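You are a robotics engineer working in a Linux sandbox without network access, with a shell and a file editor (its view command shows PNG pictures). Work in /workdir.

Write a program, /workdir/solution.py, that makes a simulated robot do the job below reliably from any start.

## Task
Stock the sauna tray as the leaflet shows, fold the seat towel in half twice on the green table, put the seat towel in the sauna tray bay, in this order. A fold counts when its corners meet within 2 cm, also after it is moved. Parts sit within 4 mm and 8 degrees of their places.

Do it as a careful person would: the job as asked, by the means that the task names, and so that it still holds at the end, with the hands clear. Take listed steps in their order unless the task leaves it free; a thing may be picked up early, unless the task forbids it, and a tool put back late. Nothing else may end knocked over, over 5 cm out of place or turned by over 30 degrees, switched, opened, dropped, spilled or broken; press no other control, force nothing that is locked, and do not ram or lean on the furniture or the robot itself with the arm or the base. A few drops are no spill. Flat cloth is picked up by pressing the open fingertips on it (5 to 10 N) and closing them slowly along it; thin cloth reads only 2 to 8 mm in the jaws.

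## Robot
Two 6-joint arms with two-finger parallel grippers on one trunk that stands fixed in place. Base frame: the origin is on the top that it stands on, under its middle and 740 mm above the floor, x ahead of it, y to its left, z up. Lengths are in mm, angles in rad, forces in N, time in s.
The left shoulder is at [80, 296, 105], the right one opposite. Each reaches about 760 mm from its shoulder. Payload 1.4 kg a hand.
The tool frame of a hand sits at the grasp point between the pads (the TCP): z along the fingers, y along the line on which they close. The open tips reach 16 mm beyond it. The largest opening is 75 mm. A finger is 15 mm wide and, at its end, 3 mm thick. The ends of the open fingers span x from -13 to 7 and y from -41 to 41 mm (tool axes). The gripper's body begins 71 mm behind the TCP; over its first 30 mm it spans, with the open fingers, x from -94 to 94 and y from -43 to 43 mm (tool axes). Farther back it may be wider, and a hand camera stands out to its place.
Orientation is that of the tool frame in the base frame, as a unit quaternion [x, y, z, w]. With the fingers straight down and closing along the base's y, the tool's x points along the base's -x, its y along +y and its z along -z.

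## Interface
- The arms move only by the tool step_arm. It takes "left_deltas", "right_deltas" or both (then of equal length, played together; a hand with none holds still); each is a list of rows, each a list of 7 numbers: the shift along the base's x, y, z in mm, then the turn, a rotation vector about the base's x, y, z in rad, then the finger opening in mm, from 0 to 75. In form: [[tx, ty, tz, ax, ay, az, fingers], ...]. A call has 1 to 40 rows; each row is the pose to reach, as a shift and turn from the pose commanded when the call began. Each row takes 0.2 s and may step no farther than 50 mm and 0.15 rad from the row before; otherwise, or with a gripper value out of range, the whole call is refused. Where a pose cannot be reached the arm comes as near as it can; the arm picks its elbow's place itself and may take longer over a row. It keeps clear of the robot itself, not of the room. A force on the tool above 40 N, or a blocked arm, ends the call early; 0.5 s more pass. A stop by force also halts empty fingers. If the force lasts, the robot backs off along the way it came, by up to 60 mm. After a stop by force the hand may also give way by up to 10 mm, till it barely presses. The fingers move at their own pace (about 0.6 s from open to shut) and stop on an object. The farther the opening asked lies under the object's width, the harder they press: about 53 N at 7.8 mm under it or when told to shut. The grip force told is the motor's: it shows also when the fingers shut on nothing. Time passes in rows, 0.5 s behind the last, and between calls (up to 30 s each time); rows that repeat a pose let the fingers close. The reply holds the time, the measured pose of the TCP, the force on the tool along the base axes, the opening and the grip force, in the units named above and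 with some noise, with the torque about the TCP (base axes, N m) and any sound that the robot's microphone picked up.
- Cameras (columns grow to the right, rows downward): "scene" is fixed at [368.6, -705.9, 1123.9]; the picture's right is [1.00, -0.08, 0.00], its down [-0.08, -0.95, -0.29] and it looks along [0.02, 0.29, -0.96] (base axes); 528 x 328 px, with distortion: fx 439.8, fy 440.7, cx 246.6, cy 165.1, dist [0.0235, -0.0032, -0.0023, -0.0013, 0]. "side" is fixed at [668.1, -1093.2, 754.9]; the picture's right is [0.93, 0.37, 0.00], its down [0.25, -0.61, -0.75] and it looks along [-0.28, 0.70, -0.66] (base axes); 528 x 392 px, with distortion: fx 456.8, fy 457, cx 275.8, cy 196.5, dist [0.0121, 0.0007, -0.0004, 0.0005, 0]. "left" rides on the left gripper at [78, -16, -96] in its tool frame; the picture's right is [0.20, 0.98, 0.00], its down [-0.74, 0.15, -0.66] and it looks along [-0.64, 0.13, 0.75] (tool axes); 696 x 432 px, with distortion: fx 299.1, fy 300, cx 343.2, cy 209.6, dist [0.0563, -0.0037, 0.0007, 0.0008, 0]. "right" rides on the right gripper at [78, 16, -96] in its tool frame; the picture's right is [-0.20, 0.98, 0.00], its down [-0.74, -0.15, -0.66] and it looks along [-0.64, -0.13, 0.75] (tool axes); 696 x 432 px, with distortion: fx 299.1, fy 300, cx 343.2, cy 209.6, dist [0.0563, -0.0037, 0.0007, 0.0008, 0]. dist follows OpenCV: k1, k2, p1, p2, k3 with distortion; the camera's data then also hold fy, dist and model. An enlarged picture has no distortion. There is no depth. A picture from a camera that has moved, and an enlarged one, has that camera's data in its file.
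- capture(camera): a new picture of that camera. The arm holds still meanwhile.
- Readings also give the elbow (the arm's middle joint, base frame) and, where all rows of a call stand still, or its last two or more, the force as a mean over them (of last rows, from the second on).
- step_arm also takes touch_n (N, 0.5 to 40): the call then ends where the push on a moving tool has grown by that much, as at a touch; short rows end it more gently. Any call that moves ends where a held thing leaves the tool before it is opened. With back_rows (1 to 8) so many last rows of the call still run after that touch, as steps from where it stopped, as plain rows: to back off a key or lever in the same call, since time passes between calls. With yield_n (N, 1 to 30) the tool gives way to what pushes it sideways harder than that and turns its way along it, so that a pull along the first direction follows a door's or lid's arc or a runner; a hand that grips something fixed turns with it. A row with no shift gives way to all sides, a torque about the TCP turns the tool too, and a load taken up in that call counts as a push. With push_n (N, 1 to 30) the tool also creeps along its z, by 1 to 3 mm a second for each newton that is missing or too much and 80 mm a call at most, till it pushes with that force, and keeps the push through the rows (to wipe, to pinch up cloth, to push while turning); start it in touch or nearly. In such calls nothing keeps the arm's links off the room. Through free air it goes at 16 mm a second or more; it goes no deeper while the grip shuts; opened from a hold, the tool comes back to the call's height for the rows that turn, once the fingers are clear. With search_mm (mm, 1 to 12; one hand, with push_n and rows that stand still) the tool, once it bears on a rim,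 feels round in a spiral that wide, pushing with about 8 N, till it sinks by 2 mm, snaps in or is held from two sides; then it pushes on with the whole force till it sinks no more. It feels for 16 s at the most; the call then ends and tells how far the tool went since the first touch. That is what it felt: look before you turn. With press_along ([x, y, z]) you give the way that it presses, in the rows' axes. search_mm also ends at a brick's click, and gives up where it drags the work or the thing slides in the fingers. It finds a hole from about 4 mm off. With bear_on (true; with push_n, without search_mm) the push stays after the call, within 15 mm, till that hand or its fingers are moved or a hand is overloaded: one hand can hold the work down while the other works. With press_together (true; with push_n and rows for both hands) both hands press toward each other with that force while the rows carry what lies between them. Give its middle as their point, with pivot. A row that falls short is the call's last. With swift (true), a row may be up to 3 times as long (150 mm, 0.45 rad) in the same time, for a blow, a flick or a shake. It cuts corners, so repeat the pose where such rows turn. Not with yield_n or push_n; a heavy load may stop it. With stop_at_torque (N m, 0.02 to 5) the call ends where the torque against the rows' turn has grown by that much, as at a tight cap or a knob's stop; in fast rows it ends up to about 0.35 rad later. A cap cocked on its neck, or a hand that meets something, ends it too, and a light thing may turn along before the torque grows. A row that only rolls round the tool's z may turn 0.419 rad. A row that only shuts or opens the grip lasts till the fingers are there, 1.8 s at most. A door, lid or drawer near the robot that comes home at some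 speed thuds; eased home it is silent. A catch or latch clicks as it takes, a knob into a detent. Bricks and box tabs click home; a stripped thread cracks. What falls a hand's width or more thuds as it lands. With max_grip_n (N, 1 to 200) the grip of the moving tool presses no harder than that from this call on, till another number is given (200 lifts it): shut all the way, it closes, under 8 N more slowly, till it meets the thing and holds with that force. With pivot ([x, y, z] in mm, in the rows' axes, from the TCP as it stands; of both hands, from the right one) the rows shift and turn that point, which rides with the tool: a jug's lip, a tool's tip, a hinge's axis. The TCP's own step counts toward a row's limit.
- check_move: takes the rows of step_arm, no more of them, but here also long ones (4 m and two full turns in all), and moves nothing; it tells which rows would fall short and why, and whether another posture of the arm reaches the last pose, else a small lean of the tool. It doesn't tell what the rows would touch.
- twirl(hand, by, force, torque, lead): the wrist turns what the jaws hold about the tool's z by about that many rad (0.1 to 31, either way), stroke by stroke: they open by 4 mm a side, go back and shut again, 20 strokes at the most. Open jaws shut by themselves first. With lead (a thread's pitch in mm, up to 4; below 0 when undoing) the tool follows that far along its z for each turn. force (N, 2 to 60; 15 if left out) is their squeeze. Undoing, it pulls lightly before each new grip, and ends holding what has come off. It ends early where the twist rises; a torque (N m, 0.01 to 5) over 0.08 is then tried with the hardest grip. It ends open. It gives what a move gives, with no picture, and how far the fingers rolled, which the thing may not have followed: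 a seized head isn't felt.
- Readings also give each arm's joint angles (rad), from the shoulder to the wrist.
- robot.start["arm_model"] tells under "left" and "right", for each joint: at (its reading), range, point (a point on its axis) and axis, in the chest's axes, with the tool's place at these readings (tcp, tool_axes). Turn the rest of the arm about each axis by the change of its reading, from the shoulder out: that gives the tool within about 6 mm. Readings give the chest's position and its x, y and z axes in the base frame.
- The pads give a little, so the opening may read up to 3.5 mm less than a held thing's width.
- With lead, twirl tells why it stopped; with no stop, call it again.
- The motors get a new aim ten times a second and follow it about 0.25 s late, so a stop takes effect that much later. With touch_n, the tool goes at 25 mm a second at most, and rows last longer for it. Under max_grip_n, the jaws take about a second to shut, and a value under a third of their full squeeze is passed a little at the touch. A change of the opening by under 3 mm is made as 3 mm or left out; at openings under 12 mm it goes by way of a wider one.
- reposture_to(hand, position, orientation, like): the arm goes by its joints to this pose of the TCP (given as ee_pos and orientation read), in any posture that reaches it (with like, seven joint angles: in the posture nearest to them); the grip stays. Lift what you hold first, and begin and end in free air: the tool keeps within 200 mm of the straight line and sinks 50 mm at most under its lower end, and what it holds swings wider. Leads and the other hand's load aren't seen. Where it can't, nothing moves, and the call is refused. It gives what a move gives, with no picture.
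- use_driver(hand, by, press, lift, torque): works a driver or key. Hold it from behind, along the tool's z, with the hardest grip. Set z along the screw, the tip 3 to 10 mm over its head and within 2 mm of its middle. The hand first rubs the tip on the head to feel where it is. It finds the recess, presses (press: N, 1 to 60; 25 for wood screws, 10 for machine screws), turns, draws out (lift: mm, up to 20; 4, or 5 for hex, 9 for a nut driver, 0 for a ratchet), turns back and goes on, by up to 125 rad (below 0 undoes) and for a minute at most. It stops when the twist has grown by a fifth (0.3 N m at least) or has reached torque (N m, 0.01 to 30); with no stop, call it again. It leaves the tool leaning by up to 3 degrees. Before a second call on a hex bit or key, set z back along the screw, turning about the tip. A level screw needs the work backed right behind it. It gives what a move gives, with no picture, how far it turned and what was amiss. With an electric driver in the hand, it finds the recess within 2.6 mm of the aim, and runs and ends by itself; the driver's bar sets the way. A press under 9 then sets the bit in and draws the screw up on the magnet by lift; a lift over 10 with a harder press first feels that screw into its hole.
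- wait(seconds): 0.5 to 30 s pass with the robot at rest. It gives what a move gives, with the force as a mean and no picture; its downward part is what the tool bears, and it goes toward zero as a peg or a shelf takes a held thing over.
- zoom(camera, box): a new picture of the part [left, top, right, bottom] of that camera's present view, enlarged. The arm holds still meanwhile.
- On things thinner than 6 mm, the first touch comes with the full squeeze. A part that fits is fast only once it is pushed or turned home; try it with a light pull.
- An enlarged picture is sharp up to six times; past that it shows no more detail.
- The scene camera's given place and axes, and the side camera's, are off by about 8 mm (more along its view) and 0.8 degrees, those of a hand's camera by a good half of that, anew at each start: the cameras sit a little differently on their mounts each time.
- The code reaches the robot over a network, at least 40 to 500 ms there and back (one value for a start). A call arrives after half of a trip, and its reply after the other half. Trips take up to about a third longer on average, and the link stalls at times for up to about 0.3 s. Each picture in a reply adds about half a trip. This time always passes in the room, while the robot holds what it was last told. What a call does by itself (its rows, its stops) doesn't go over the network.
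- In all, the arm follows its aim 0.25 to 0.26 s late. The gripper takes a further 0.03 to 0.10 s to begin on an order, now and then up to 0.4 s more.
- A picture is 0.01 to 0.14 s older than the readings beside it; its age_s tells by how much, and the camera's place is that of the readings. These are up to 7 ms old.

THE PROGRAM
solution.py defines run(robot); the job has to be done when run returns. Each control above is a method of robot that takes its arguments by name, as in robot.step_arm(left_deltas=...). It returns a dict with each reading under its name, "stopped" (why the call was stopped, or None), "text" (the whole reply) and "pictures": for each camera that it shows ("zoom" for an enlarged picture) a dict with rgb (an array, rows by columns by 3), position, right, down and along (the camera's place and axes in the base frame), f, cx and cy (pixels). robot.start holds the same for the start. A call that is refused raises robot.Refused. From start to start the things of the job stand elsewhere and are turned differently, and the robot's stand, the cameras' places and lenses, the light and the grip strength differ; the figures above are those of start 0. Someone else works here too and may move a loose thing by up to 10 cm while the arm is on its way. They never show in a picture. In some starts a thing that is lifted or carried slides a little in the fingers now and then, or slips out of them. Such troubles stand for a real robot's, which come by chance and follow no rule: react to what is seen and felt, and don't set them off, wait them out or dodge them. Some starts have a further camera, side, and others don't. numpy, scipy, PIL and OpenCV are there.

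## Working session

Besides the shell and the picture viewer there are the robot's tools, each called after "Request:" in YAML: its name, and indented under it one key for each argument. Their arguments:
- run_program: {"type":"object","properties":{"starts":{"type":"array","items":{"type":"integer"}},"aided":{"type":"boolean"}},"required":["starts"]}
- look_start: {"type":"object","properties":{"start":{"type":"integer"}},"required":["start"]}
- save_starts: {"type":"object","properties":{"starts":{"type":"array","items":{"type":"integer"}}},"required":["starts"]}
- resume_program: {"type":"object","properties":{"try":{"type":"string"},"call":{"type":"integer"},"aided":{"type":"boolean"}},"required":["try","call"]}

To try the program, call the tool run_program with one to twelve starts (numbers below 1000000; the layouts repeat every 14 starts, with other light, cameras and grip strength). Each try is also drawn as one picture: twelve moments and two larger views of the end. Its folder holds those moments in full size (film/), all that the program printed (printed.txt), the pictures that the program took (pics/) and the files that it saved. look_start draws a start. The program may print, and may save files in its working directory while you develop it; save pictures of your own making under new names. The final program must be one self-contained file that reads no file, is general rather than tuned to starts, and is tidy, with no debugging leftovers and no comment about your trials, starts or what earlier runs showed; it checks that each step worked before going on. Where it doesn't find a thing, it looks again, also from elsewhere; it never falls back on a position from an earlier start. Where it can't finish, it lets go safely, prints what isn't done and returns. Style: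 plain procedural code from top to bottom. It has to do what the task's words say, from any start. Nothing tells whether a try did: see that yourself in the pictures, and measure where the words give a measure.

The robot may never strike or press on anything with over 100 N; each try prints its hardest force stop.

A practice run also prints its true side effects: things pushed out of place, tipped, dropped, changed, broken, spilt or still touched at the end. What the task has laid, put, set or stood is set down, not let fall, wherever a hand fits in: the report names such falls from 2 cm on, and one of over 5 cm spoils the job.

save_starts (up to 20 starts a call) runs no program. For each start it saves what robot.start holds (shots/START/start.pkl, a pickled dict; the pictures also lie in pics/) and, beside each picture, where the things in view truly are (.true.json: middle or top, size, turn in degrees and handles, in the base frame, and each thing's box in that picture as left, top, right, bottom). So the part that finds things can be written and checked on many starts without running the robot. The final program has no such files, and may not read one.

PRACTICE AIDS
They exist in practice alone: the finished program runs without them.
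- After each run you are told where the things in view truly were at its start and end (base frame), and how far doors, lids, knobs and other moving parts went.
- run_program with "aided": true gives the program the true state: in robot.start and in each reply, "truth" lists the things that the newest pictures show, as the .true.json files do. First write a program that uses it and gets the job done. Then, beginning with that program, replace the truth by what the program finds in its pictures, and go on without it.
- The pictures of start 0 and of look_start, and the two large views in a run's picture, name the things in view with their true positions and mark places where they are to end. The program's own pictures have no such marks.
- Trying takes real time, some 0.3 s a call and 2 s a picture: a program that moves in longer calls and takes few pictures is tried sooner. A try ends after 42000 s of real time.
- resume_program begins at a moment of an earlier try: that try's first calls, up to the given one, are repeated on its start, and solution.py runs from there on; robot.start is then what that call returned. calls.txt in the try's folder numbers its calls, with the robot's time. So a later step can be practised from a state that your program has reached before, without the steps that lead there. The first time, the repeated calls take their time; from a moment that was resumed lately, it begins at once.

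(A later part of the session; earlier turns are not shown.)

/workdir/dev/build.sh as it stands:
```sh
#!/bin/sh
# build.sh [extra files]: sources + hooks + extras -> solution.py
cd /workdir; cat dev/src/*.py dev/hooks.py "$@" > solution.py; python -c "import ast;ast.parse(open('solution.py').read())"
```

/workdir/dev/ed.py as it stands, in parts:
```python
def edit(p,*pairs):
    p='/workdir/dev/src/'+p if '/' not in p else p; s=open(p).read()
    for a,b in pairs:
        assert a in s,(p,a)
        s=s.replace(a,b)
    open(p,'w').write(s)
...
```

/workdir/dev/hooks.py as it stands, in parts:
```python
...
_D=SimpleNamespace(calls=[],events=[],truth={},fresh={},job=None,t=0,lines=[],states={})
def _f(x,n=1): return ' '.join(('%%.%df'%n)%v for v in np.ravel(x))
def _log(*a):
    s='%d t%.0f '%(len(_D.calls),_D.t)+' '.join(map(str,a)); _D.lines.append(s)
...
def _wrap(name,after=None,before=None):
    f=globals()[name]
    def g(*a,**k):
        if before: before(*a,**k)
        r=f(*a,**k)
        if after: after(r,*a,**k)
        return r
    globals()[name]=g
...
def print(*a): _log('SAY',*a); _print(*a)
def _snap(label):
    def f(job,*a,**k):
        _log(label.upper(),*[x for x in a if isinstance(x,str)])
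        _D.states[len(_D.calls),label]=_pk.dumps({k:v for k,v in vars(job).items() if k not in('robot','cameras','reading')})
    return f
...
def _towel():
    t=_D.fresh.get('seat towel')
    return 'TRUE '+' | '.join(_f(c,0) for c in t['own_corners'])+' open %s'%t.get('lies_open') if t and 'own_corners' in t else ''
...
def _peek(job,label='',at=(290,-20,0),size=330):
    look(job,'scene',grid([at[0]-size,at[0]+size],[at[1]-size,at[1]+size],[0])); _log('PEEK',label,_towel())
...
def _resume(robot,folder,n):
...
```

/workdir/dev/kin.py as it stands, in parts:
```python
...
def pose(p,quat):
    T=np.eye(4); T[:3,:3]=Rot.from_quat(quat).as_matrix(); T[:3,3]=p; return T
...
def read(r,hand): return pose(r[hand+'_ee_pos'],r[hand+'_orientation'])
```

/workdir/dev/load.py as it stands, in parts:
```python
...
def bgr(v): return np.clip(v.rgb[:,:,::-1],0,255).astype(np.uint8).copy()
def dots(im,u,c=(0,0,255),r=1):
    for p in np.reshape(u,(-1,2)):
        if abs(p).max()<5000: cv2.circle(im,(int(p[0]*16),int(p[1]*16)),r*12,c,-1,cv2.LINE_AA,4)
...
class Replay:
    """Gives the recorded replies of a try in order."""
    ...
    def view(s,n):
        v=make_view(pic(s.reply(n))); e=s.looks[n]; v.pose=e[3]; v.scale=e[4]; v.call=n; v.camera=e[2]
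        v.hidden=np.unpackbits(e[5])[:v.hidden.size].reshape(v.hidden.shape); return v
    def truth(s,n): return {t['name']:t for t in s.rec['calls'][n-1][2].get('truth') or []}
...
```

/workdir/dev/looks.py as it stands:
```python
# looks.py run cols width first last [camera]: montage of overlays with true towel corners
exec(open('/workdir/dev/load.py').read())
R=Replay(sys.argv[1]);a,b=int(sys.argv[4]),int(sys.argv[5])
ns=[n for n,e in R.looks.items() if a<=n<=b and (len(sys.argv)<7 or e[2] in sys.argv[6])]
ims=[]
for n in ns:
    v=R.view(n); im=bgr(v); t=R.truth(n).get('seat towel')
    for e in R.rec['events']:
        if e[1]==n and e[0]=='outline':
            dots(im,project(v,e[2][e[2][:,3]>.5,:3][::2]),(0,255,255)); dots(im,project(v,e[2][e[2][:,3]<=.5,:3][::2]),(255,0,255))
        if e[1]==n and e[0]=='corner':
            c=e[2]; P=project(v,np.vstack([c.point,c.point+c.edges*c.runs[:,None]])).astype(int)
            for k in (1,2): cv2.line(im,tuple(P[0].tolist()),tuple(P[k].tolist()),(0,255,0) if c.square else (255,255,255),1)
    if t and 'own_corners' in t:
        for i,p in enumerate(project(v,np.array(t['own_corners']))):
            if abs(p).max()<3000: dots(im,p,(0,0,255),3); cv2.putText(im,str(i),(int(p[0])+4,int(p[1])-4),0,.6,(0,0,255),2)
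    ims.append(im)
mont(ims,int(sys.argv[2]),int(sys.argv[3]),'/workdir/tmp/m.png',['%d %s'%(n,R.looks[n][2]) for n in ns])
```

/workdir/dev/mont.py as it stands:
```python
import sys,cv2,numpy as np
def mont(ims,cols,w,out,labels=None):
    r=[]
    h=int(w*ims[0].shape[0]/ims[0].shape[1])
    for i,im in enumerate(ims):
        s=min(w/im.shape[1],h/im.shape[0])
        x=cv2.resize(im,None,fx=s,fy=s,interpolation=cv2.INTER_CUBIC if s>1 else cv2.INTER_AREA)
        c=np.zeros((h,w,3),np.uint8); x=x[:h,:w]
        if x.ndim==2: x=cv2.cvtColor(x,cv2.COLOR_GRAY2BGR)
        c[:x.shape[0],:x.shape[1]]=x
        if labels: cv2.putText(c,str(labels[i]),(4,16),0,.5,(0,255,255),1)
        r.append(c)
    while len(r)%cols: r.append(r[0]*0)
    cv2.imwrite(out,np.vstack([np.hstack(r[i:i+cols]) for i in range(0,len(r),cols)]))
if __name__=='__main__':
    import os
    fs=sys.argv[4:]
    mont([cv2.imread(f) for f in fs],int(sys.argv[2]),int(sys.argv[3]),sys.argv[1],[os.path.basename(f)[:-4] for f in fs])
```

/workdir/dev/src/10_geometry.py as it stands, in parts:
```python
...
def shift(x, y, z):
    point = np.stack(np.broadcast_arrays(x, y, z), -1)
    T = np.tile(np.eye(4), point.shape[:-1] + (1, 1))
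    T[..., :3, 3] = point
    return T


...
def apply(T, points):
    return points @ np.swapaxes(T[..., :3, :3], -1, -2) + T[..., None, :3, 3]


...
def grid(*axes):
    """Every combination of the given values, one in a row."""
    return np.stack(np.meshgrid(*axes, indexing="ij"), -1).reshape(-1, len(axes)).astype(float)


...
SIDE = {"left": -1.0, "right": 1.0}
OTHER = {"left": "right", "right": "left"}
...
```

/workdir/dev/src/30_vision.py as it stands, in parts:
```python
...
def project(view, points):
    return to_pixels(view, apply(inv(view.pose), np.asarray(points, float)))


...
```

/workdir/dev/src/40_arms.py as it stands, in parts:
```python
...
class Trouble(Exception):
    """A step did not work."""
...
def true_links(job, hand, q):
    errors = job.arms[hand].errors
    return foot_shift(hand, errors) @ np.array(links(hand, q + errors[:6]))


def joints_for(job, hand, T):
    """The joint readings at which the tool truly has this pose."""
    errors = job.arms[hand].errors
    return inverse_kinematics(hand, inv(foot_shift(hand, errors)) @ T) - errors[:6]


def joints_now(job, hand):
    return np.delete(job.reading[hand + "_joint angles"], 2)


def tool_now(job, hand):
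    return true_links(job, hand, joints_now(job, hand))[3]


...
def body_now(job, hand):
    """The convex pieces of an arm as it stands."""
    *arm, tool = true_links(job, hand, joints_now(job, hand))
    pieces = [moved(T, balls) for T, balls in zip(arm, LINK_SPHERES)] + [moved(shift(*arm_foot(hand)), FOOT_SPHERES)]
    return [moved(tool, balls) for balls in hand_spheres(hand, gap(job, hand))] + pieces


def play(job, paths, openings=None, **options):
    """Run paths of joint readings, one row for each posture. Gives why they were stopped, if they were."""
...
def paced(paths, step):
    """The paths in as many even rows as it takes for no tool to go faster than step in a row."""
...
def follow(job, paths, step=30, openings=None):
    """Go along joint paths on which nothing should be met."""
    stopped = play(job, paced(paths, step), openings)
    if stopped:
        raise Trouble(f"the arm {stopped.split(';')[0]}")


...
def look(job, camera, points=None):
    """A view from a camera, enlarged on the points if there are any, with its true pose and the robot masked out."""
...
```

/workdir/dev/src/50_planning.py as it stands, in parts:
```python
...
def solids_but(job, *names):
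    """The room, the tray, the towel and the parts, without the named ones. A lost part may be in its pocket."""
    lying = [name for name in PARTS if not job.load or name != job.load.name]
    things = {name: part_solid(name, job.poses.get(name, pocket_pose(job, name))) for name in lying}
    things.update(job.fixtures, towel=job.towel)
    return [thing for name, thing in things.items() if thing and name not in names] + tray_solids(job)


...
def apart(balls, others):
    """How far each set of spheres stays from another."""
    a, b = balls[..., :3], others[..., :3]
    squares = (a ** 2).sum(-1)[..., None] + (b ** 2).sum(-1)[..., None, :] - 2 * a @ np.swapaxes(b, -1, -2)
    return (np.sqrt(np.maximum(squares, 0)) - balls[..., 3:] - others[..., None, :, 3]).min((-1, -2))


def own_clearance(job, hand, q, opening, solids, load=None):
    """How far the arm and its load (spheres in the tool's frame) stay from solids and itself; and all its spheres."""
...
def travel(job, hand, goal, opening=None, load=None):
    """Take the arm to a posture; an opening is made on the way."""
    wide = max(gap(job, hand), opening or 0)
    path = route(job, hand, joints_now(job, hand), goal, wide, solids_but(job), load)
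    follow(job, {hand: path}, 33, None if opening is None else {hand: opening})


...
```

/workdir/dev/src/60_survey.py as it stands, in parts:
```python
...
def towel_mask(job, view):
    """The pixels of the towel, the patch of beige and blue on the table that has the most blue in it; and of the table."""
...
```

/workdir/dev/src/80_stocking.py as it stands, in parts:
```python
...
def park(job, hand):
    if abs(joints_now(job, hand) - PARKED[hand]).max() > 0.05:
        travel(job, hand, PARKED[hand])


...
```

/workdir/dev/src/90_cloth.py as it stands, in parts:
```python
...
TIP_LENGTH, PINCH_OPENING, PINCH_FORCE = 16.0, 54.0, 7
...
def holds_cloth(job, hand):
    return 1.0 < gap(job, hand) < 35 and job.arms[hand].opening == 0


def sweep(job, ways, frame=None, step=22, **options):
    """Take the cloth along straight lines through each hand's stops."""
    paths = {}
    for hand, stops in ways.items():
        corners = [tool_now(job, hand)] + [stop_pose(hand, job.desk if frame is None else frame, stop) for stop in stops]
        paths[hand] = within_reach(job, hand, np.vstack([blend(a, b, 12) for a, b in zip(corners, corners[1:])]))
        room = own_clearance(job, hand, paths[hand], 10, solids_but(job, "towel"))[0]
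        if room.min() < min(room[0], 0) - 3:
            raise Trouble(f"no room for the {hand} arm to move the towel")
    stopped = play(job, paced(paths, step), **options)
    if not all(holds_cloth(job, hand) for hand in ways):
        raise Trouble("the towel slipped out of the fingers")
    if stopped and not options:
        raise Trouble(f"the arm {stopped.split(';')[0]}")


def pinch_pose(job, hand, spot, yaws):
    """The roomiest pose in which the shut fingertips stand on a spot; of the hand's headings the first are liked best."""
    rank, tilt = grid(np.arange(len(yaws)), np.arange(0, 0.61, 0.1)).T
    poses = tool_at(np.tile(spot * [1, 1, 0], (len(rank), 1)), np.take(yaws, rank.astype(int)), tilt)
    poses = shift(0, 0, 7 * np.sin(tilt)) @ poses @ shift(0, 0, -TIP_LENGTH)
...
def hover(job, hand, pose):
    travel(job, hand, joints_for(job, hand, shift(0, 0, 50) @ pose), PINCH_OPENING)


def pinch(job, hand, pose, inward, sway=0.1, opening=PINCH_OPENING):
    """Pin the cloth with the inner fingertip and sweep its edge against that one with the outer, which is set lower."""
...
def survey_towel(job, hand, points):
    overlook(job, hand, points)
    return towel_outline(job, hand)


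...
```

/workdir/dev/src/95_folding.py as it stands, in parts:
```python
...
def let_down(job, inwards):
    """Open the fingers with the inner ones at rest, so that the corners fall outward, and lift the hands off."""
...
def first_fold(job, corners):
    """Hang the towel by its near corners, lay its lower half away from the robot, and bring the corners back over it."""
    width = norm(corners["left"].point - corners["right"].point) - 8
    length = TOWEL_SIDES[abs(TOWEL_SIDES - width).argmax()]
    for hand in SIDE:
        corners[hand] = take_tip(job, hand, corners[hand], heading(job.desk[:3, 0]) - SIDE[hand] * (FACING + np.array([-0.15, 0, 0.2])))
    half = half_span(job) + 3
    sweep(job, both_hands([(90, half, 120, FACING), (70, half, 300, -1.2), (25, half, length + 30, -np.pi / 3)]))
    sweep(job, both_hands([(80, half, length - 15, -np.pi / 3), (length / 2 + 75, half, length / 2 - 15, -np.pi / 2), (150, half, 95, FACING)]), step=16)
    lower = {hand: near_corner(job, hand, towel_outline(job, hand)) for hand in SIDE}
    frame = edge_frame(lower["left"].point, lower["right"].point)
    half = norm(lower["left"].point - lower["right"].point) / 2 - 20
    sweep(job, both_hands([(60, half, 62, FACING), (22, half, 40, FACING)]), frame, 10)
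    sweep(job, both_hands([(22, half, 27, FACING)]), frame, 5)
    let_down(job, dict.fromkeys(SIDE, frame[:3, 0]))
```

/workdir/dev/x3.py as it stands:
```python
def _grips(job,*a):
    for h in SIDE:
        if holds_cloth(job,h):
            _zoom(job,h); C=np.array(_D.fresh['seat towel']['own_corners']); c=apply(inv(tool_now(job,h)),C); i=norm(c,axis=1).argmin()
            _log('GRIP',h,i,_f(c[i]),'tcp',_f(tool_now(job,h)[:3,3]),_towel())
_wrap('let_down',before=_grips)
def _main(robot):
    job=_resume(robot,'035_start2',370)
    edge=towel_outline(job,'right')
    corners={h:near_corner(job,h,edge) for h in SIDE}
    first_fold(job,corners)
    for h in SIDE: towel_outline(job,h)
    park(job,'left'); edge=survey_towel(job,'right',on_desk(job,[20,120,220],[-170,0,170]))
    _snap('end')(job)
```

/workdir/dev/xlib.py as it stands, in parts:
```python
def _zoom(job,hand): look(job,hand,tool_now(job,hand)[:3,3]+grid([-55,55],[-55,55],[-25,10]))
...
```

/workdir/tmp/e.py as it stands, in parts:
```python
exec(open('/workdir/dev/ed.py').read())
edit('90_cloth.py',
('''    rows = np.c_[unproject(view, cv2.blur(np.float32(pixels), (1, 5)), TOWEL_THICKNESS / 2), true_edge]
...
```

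```bash
cd /workdir && python - <<'EOF'
exec(open('/workdir/dev/load.py').read())
R=Replay('037_start2')
name,kw,r=R.rec['calls'][377]
print(r['stopped']); print(r['text'].split('chest axes')[1][:700])
import pickle
job=SimpleNamespace(**pickle.loads(list(R.rec['states'].values())[-1])); job.reading=r
q=joints_now(job,'left'); print('apart',apart(np.vstack(body_now(job,'left')),np.vstack(body_now(job,'right'))), r['right_ee_pos'])
EOF
grep -n "def park" -A14 dev/src/80_stocking.py
```

```text
None
: [[1.0, 0.0, 0.0], [0.0, 1.0, 0.0], [0.0, 0.0, 1.0]]
apart 14.15051688190239 [154.2, -84.9, 210.5]
24:def park(job, hand):
25-    if abs(joints_now(job, hand) - PARKED[hand]).max() > 0.05:
26-        travel(job, hand, PARKED[hand])
27-
28-
29-def face(job, hand, point, near, far):
30-    """Take a hand's camera to a nearby view of the point, as much from above as can be."""
31-    outward = (point - arm_foot(hand)) * [1, 1, 0]
32-    postures = viewpoints(job, hand, point + unit(outward) * max(220 - norm(outward), 0), near, far)
33-    slant = true_links(job, hand, postures)[3][:, 2, 2]
34-    effort = abs(postures - joints_now(job, hand)).sum(1) + abs(postures[:, 4:] - [np.pi / 2, 0]).sum(1) + 3 * slant
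35-    effort += job.rng.uniform(0, 0.6, len(effort))
36-    travel(job, hand, postures[effort.argmin()])
37-
38-
```

```bash
cd /workdir
grep -n "def make_view" -A32 dev/src/30_vision.py | cut -c1-170; cat > tmp/t.py <<'EOF'
exec(open('/workdir/dev/load.py').read())
R=Replay('037_start2')
job=SimpleNamespace(**pickle.loads(list(R.rec['states'].values())[-1]))
ims=[]
for n,box in ((377,(230,60,470,240)),(389,(260,60,500,240))):
    v=R.view(n); v.scale=v.lens[0,0]/v.pose[2,3]
    m,t=towel_mask(job,v); red,blue,light=cv2.split(v.colour)
    x0,y0,x1,y1=box
    for im in (bgr(v),np.dstack([m*200,t*200,v.hidden*200]).astype(np.uint8),cv2.cvtColor(np.uint8(np.clip((red+blue+0.2)*250,0,255)),cv2.COLOR_GRAY2BGR)):
        im=im.copy(); dots(im,project(v,np.array(R.truth(n)['seat towel']['own_corners'])),(0,0,255),2)
        ims.append(im[y0:y1,x0:x1])
mont(ims,3,420,'/workdir/tmp/m.png',['']*6)
EOF
python tmp/t.py
```

```text
5:def make_view(picture):
6-    """A picture without distortion, with its lens, its given pose and its colours relative to the table's."""
7-    lens = np.array([[picture["f"], 0, picture["cx"]], [0, picture.get("fy", picture["f"]), picture["cy"]], [0, 0, 1]])
8-    rgb, hidden = picture["rgb"].astype(np.float32), np.zeros(picture["rgb"].shape[:2], np.uint8)
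9-    if "dist" in picture:
10-        maps = cv2.initUndistortRectifyMap(lens, np.array(picture["dist"], float), None, lens, hidden.shape[::-1], cv2.CV_32FC1)
11-        rgb = cv2.remap(rgb, *maps, cv2.INTER_LINEAR, borderMode=cv2.BORDER_REPLICATE)
12-        hidden = cv2.remap(hidden, *maps, cv2.INTER_NEAREST, borderValue=1)
13-    rgb = cv2.GaussianBlur(rgb, (0, 0), 0.7)
14-    pose = shift(*picture["position"])
15-    pose[:3, :3] = Rotation.from_matrix(np.array([picture["right"], picture["down"], picture["along"]]).T).as_matrix()
16-    log = np.log(rgb + 8)
17-    colour = np.dstack([log[..., 0] - log[..., 1], log[..., 2] - log[..., 1], log.mean(2)])
18-    green = (colour[..., 0] < -0.06) & (colour[..., 1] < -0.12) & (colour[..., 2] > 3.6)
19-    colour -= np.median(colour[green], 0) if green.mean() > 0.01 else np.array([-0.2, -0.3, 4.8], np.float32)
20-    return SimpleNamespace(rgb=rgb, lens=lens, pose=pose, colour=colour, size=np.array(rgb.shape[1::-1]),
21-                           hidden=hidden, floor=-np.inf, likeness={}, scale=lens[0, 0] / (abs(pose[2, 3]) + 100))
22-
23-
24-def to_pixels(view, points):
25-    """Pixels of points that are given in the camera's frame."""
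26-    return points[..., :2] / np.maximum(points[..., 2:], 1) * view.lens.diagonal()[:2] + view.lens[:2, 2]
27-
28-
29-def project(view, points):
30-    return to_pixels(view, apply(inv(view.pose), np.asarray(points, float)))
31-
32-
33-def unproject(view, pixels, height):
34-    """Where the pixels' rays meet a level plane."""
35-    flat = (np.asarray(pixels, float) - view.lens[:2, 2]) / view.lens.diagonal()[:2]
36-    rays = np.concatenate([flat, np.ones_like(flat[..., :1])], -1) @ view.pose[:3, :3].T
37-    return view.pose[:3, 3] + rays * (height - view.pose[2, 3]) / np.minimum(rays[..., 2:], -1e-3)
```

View /workdir/tmp/m.png

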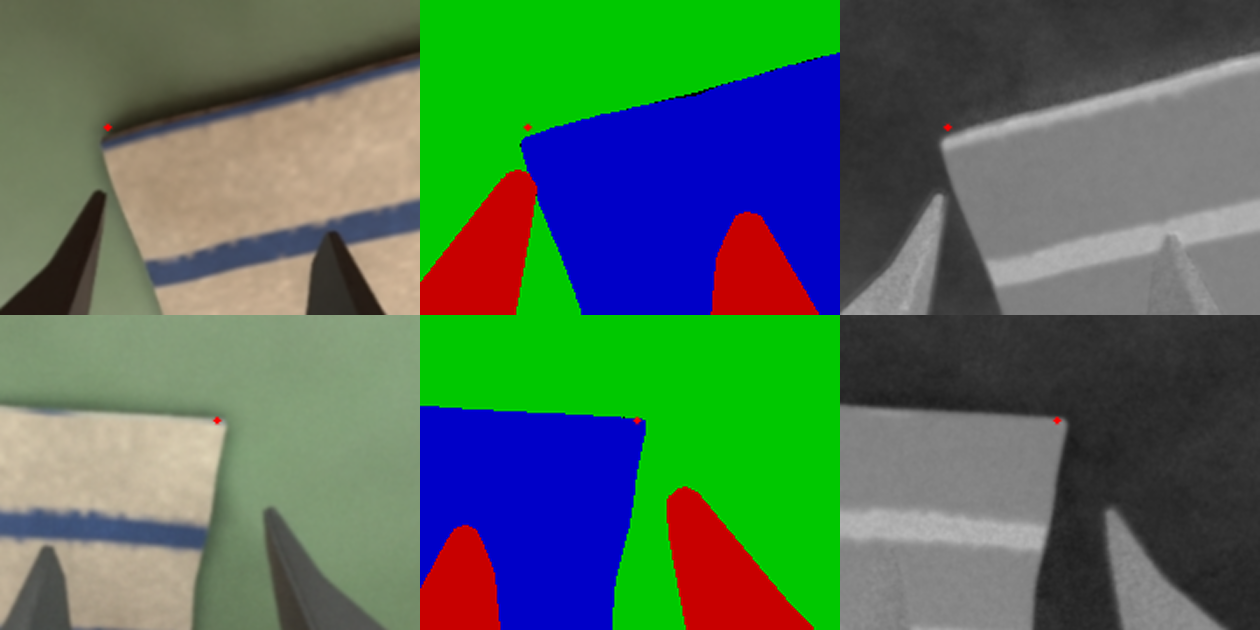

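```bash
cd /workdir && python - <<'EOF'
exec(open('/workdir/dev/ed.py').read())
edit('90_cloth.py',('''    travel(job, hand, joints_for(job, hand, shift(0, 0, 50) @ pose), PINCH_OPENING)
''','''    if not holds_cloth(job, OTHER[hand]):
        park(job, OTHER[hand])
    travel(job, hand, joints_for(job, hand, shift(0, 0, 50) @ pose), 75)
'''),
('''        room = own_clearance(job, hand, paths[hand], 10, solids_but(job, "towel"))[0]
        if room.min() < min(room[0], 0) - 3:
            raise Trouble(f"no room for the {hand} arm to move the towel")
    stopped = play(job, paced(paths, step), **options)
    if not all(holds_cloth(job, hand) for hand in ways):
        raise Trouble("the towel slipped out of the fingers")
    if stopped and not options:
        raise Trouble(f"the arm {stopped.split(';')[0]}")
''','''        room = own_clearance(job, hand, paths[hand], 10, solids_but(job, "towel"))[0]
        if room.min() < min(room[0], 0) - 3:
            raise Trouble(f"no room for the {hand} arm to move the towel")
    follow(job, paths, step)
    if not all(holds_cloth(job, hand) for hand in ways):
        raise Trouble("the towel slipped out of the fingers")
'''),
('def sweep(job, ways, frame=None, step=22, **options):','def sweep(job, ways, frame=None, step=22):'))
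edit('40_arms.py',('''        raise Trouble(f"the arm {stopped.split(';')[0]}")


def settle''','''        raise Trouble(f"the arm {stopped.split(';')[0]}")
    for hand, path in paths.items():
        if norm((true_links(job, hand, path[-1])[3] - tool_now(job, hand))[:3, 3]) > 30:
            raise Trouble(f"the {hand} arm fell short of its goal")


def settle'''))
edit('95_folding.py',('(70, half, 300, -1.2), (25, half, length + 30, -np.pi / 3)]','(70, half, 300, -1.2), (35, half, length + 30, -0.6)]'),
('[(80, half, length - 15, -np.pi / 3), (length / 2 + 75,','[(85, half, length - 15, -0.8), (length / 2 + 80,'))
EOF
sh dev/build.sh dev/xlib.py dev/x3.py
```

```text
(no output)
```

Request:
resume_program:
  try: "035_start2"
  call: 370
  aided: true

```text
start 2: the program ran to its end; ended at 735 s after 43 calls; force stops 0; side effects: none; picture: runs/038_start2/film.png
truly, at the start (base frame, mm): tar shampoo bottle middle [453.0, -198.0, 57.0], turned -25.0 degrees; lotion bottle middle [154.0, -330.0, 52.0], turned 131.0 degrees; birch scent bottle middle [250.0, -316.0, 49.0], turned -47.0 degrees; sauna honey bottle middle [179.0, -428.0, 40.0], turned -138.0 degrees; tar soap bar middle [300.0, -375.0, 35.0], turned 103.0 degrees; sauna sand timer middle [482.0, -267.0, 9.0], turned -44.0 degrees; nail brush middle [354.0, -253.0, 43.0], turned -136.0 degrees; pumice stone middle [242.0, -461.0, 38.0], turned 78.0 degrees; seat towel middle [217.0, -139.0, 21.0], its own corners [[182.0, -137.0, 3.0], [99.0, -172.0, 3.0], [236.0, -263.0, 3.0], [270.0, 8.0, 3.0]], 29% lying open; green table top [375.0, -191.0, 0.0], turned -45.0 degrees; sauna tray bay top [541.0, -463.0, 5.0], turned -45.0 degrees; sauna tray middle [502.0, -502.0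, 15.0], turned -45.0 degrees
truly, at the end (base frame, mm): tar shampoo bottle middle [466.0, -675.0, 63.0], turned -69.0 degrees; lotion bottle middle [330.0, -537.0, 58.0], turned 11.0 degrees; birch scent bottle middle [420.0, -629.0, 55.0], turned 147.0 degrees; sauna honey bottle middle [378.0, -584.0, 46.0], turned 117.0 degrees; tar soap bar middle [504.0, -628.0, 41.0], turned 135.0 degrees; sauna sand timer middle [458.0, -583.0, 71.0], turned -45.0 degrees; nail brush middle [418.0, -540.0, 49.0], turned -45.0 degrees; pumice stone middle [372.0, -497.0, 44.0], turned 134.0 degrees; seat towel middle [358.0, -63.0, 6.0], its own corners [[266.0, 108.0, 13.0], [263.0, -224.0, 15.0], [259.0, -228.0, 3.0], [264.0, 106.0, 6.0]], 52% lying open; green table top [375.0, -191.0, 0.0], turned -45.0 degrees; sauna tray bay top [541.0, -463.0, 5.0], turned -45.0 degrees
413 t735 END cpu 1 8
```

```bash
cd /workdir && grep -v "  step" runs/038_start2/log.txt | cut -c1-190 && python dev/looks.py 038_start2 3 420 376 500
```

```text
375 t653  outline right 860 TRUE 211 78 3 | 248 -253 3 | 384 -182 8 | 424 130 4 open 0.73
375 t653  corner 208 83 square 89 runs [192 220] true#0 err -2.5 4.5 -0.5
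375 t653  corner 247 -257 square 87 runs [220 220] true#1 err -0.7 -4.0 -0.5
375 t653 FIRST_FOLD
375 t653 TAKE_TIP left
379 t664  outline left 1180 TRUE 211 78 3 | 248 -253 3 | 384 -182 8 | 424 130 4 open 0.73
379 t664  corner 207 75 square 91 runs [62 52] true#0 err -4.4 -2.6 -0.5
379 t664 PINCH left
386 t677 PINCHED left 2.7 -1.2 3.2 3.3 yaw -112 lean 0
386 t677 TAKE_TIP right
390 t688  outline right 971 TRUE 235 68 6 | 248 -253 3 | 384 -182 8 | 424 131 4 open 0.73
390 t688  corner 246 -254 square 90 runs [58 62] true#1 err -2.1 -1.4 -0.5
390 t688 PINCH right
395 t698 PINCHED right 2.4 -0.9 -2.3 0.4 yaw -248 lean 0
401 t717  outline left 637 TRUE 333 83 82 | 333 -239 93 | 260 -228 3 | 267 108 6 open 0.55
401 t717  corner 261 106 square 92 runs [104 208] true#3 err -6.5 -2.2 -3.5
402 t717  outline right 626 TRUE 333 83 82 | 333 -239 93 | 260 -228 3 | 267 108 6 open 0.55
402 t717  corner 255 -228 square 94 runs [148 220] true#2 err -5.3 0.4 -0.5
405 t722 GRIP left 0 12.5 0.1 12.9 tcp 281.8 86.8 27.9 TRUE 285 99 15 | 280 -220 26 | 260 -227 3 | 267 108 7 open 0.52
406 t722 GRIP right 1 10.7 -0.8 2.7 tcp 277.0 -209.7 28.6 TRUE 285 99 15 | 280 -220 26 | 260 -227 3 | 267 108 7 open 0.52
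406 t722 LET_DOWN
409 t726  outline left 765 TRUE 266 108 13 | 263 -224 15 | 259 -228 3 | 264 106 6 open 0.52
410 t726  outline right 780 TRUE 266 108 13 | 263 -224 15 | 259 -228 3 | 264 106 6 open 0.52
413 t735  outline right 575 TRUE 266 108 13 | 263 -224 15 | 259 -228 3 | 264 106 6 open 0.52
413 t735 END
413 t735 END cpu 1 8
```

View /workdir/tmp/m.png

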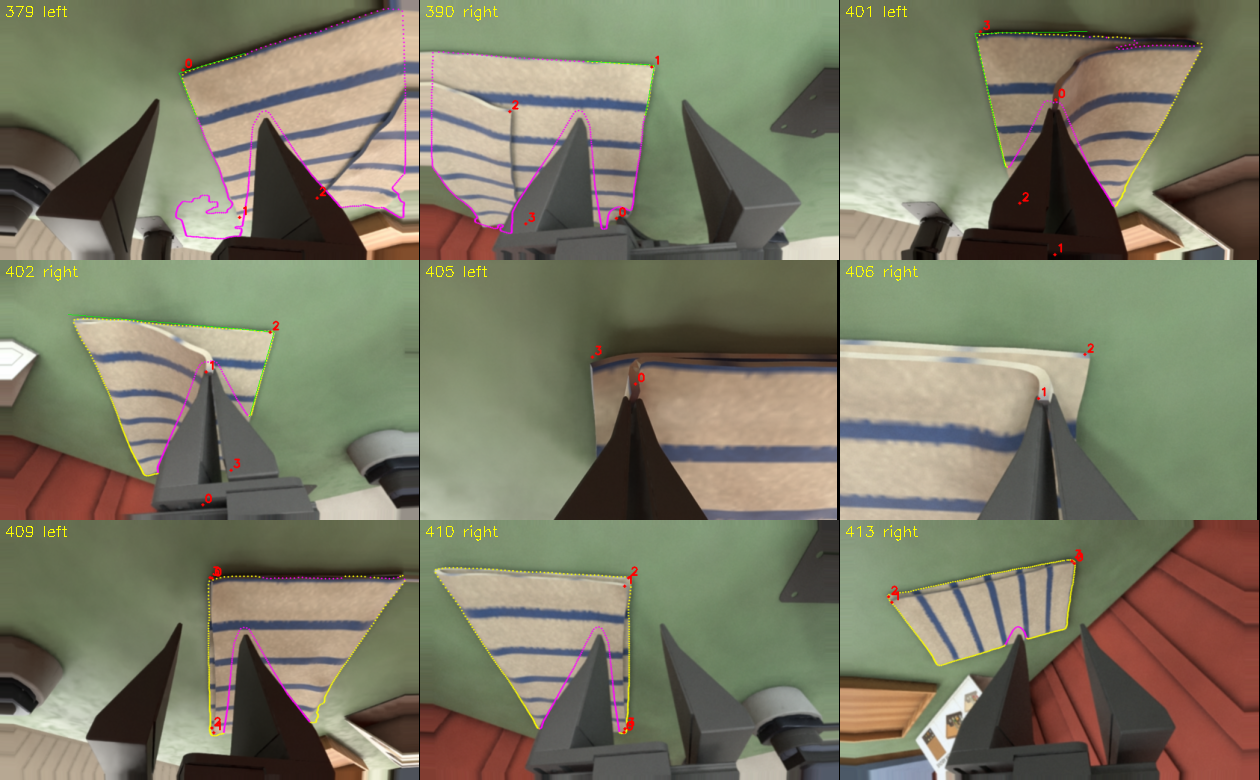

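```bash
cd /workdir
cat >> dev/xlib.py <<'EOF'
def _grips(job,*a):
    for h in SIDE:
        if holds_cloth(job,h):
            _zoom(job,h); C=np.array(_D.fresh['seat towel']['own_corners']); c=apply(inv(tool_now(job,h)),C); i=np.where(norm(c,axis=1)<60)[0]
            _log('GRIP',h,i,' | '.join(_f(x,0) for x in c[i]),'tcp',_f(tool_now(job,h)[:3,3]),_towel())
_wrap('let_down',before=_grips)
EOF
cat > dev/x3.py <<'EOF'
def _main(robot):
    job=_resume(robot,'038_start2',413); h='right'
    inward=np.array([0,-1.0,0]); pose=pinch_pose(job,h,np.array([358,110-32,0]),[0.0])
    hover(job,h,pose); pinch(job,h,pose,inward,0.25,54); _zoom(job,h)
    W=np.eye(4)
    sweep(job,{h:[(358,45,85,0),(357,-55,165,0)]},W,14); _peek(job,at=(350,-60,0),size=200)
    sweep(job,{h:[(356,-140,115,0),(355,-185,70,0)]},W,14); _peek(job,at=(350,-60,0),size=200); look(job,h)
    sweep(job,{h:[(355,-205,50,0),(355,-205,36,0)]},W,8)
    let_down(job,{h:-inward})
    edge=survey_towel(job,'right',grid([260,460],[-230,-60],[0])); park(job,h); _peek(job,at=(350,-140,0),size=130)
    _snap('end')(job)
EOF
sh dev/build.sh dev/xlib.py dev/x3.py
```

```text
(no output)
```

Request:
resume_program:
  try: "038_start2"
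  call: 413
  aided: true

```text
start 2: the program ran to its end; ended at 740 s after 5 calls; force stops 0; side effects: none; picture: runs/039_start2/film.png
truly, at the start (base frame, mm): tar shampoo bottle middle [453.0, -198.0, 57.0], turned -25.0 degrees; lotion bottle middle [154.0, -330.0, 52.0], turned 131.0 degrees; birch scent bottle middle [250.0, -316.0, 49.0], turned -47.0 degrees; sauna honey bottle middle [179.0, -428.0, 40.0], turned -138.0 degrees; tar soap bar middle [300.0, -375.0, 35.0], turned 103.0 degrees; sauna sand timer middle [482.0, -267.0, 9.0], turned -44.0 degrees; nail brush middle [354.0, -253.0, 43.0], turned -136.0 degrees; pumice stone middle [242.0, -461.0, 38.0], turned 78.0 degrees; seat towel middle [217.0, -139.0, 21.0], its own corners [[182.0, -137.0, 3.0], [99.0, -172.0, 3.0], [236.0, -263.0, 3.0], [270.0, 8.0, 3.0]], 29% lying open; green table top [375.0, -191.0, 0.0], turned -45.0 degrees; sauna tray bay top [541.0, -463.0, 5.0], turned -45.0 degrees; sauna tray middle [502.0, -502.0, 15.0], turned -45.0 degrees
truly, at the end (base frame, mm): tar shampoo bottle middle [466.0, -675.0, 63.0], turned -69.0 degrees; lotion bottle middle [330.0, -537.0, 58.0], turned 11.0 degrees; birch scent bottle middle [420.0, -629.0, 55.0], turned 147.0 degrees; sauna honey bottle middle [378.0, -584.0, 46.0], turned 117.0 degrees; tar soap bar middle [504.0, -628.0, 41.0], turned 135.0 degrees; sauna sand timer middle [458.0, -583.0, 71.0], turned -45.0 degrees; nail brush middle [418.0, -540.0, 49.0], turned -45.0 degrees; pumice stone middle [372.0, -497.0, 44.0], turned 134.0 degrees; seat towel middle [358.0, -63.0, 6.0], its own corners [[266.0, 108.0, 13.0], [263.0, -224.0, 15.0], [259.0, -228.0, 3.0], [264.0,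 106.0, 6.0]], 52% lying open; green table top [375.0, -191.0, 0.0], turned -45.0 degrees; sauna tray bay top [541.0, -463.0, 5.0], turned -45.0 degrees
<run_path>.Trouble: the right hand can't reach along its way
418 t740 END cpu 0 8
```

```bash
cd /workdir && grep -v "  step" runs/039_start2/log.txt | cut -c1-190 && python dev/looks.py 039_start2 3 420 376 500
```

```text
418 t740 PINCH right
418 t740 CRASH <run_path>.Trouble: the right hand can't reach along its way < 596, in reachable < 603, in straight < 1822, in pinch < 2153, in _main < 2111, in run < Traceback (most recent c
418 t740 END cpu 0 8Traceback (most recent call last):
  File "/workdir/dev/looks.py", line 18, in <module>
    mont(ims,int(sys.argv[2]),int(sys.argv[3]),'/workdir/tmp/m.png',['%d %s'%(n,R.looks[n][2]) for n in ns])
    ~~~~^^^^^^^^^^^^^^^^^^^^^^^^^^^^^^^^^^^^^^^^^^^^^^^^^^^^^^^^^^^^^^^^^^^^^^^^^^^^^^^^^^^^^^^^^^^^^^^^^^^^
  File "/workdir/dev/mont.py", line 4, in mont
    h=int(w*ims[0].shape[0]/ims[0].shape[1])
            ~~~^^^
IndexError: list index out of range
```

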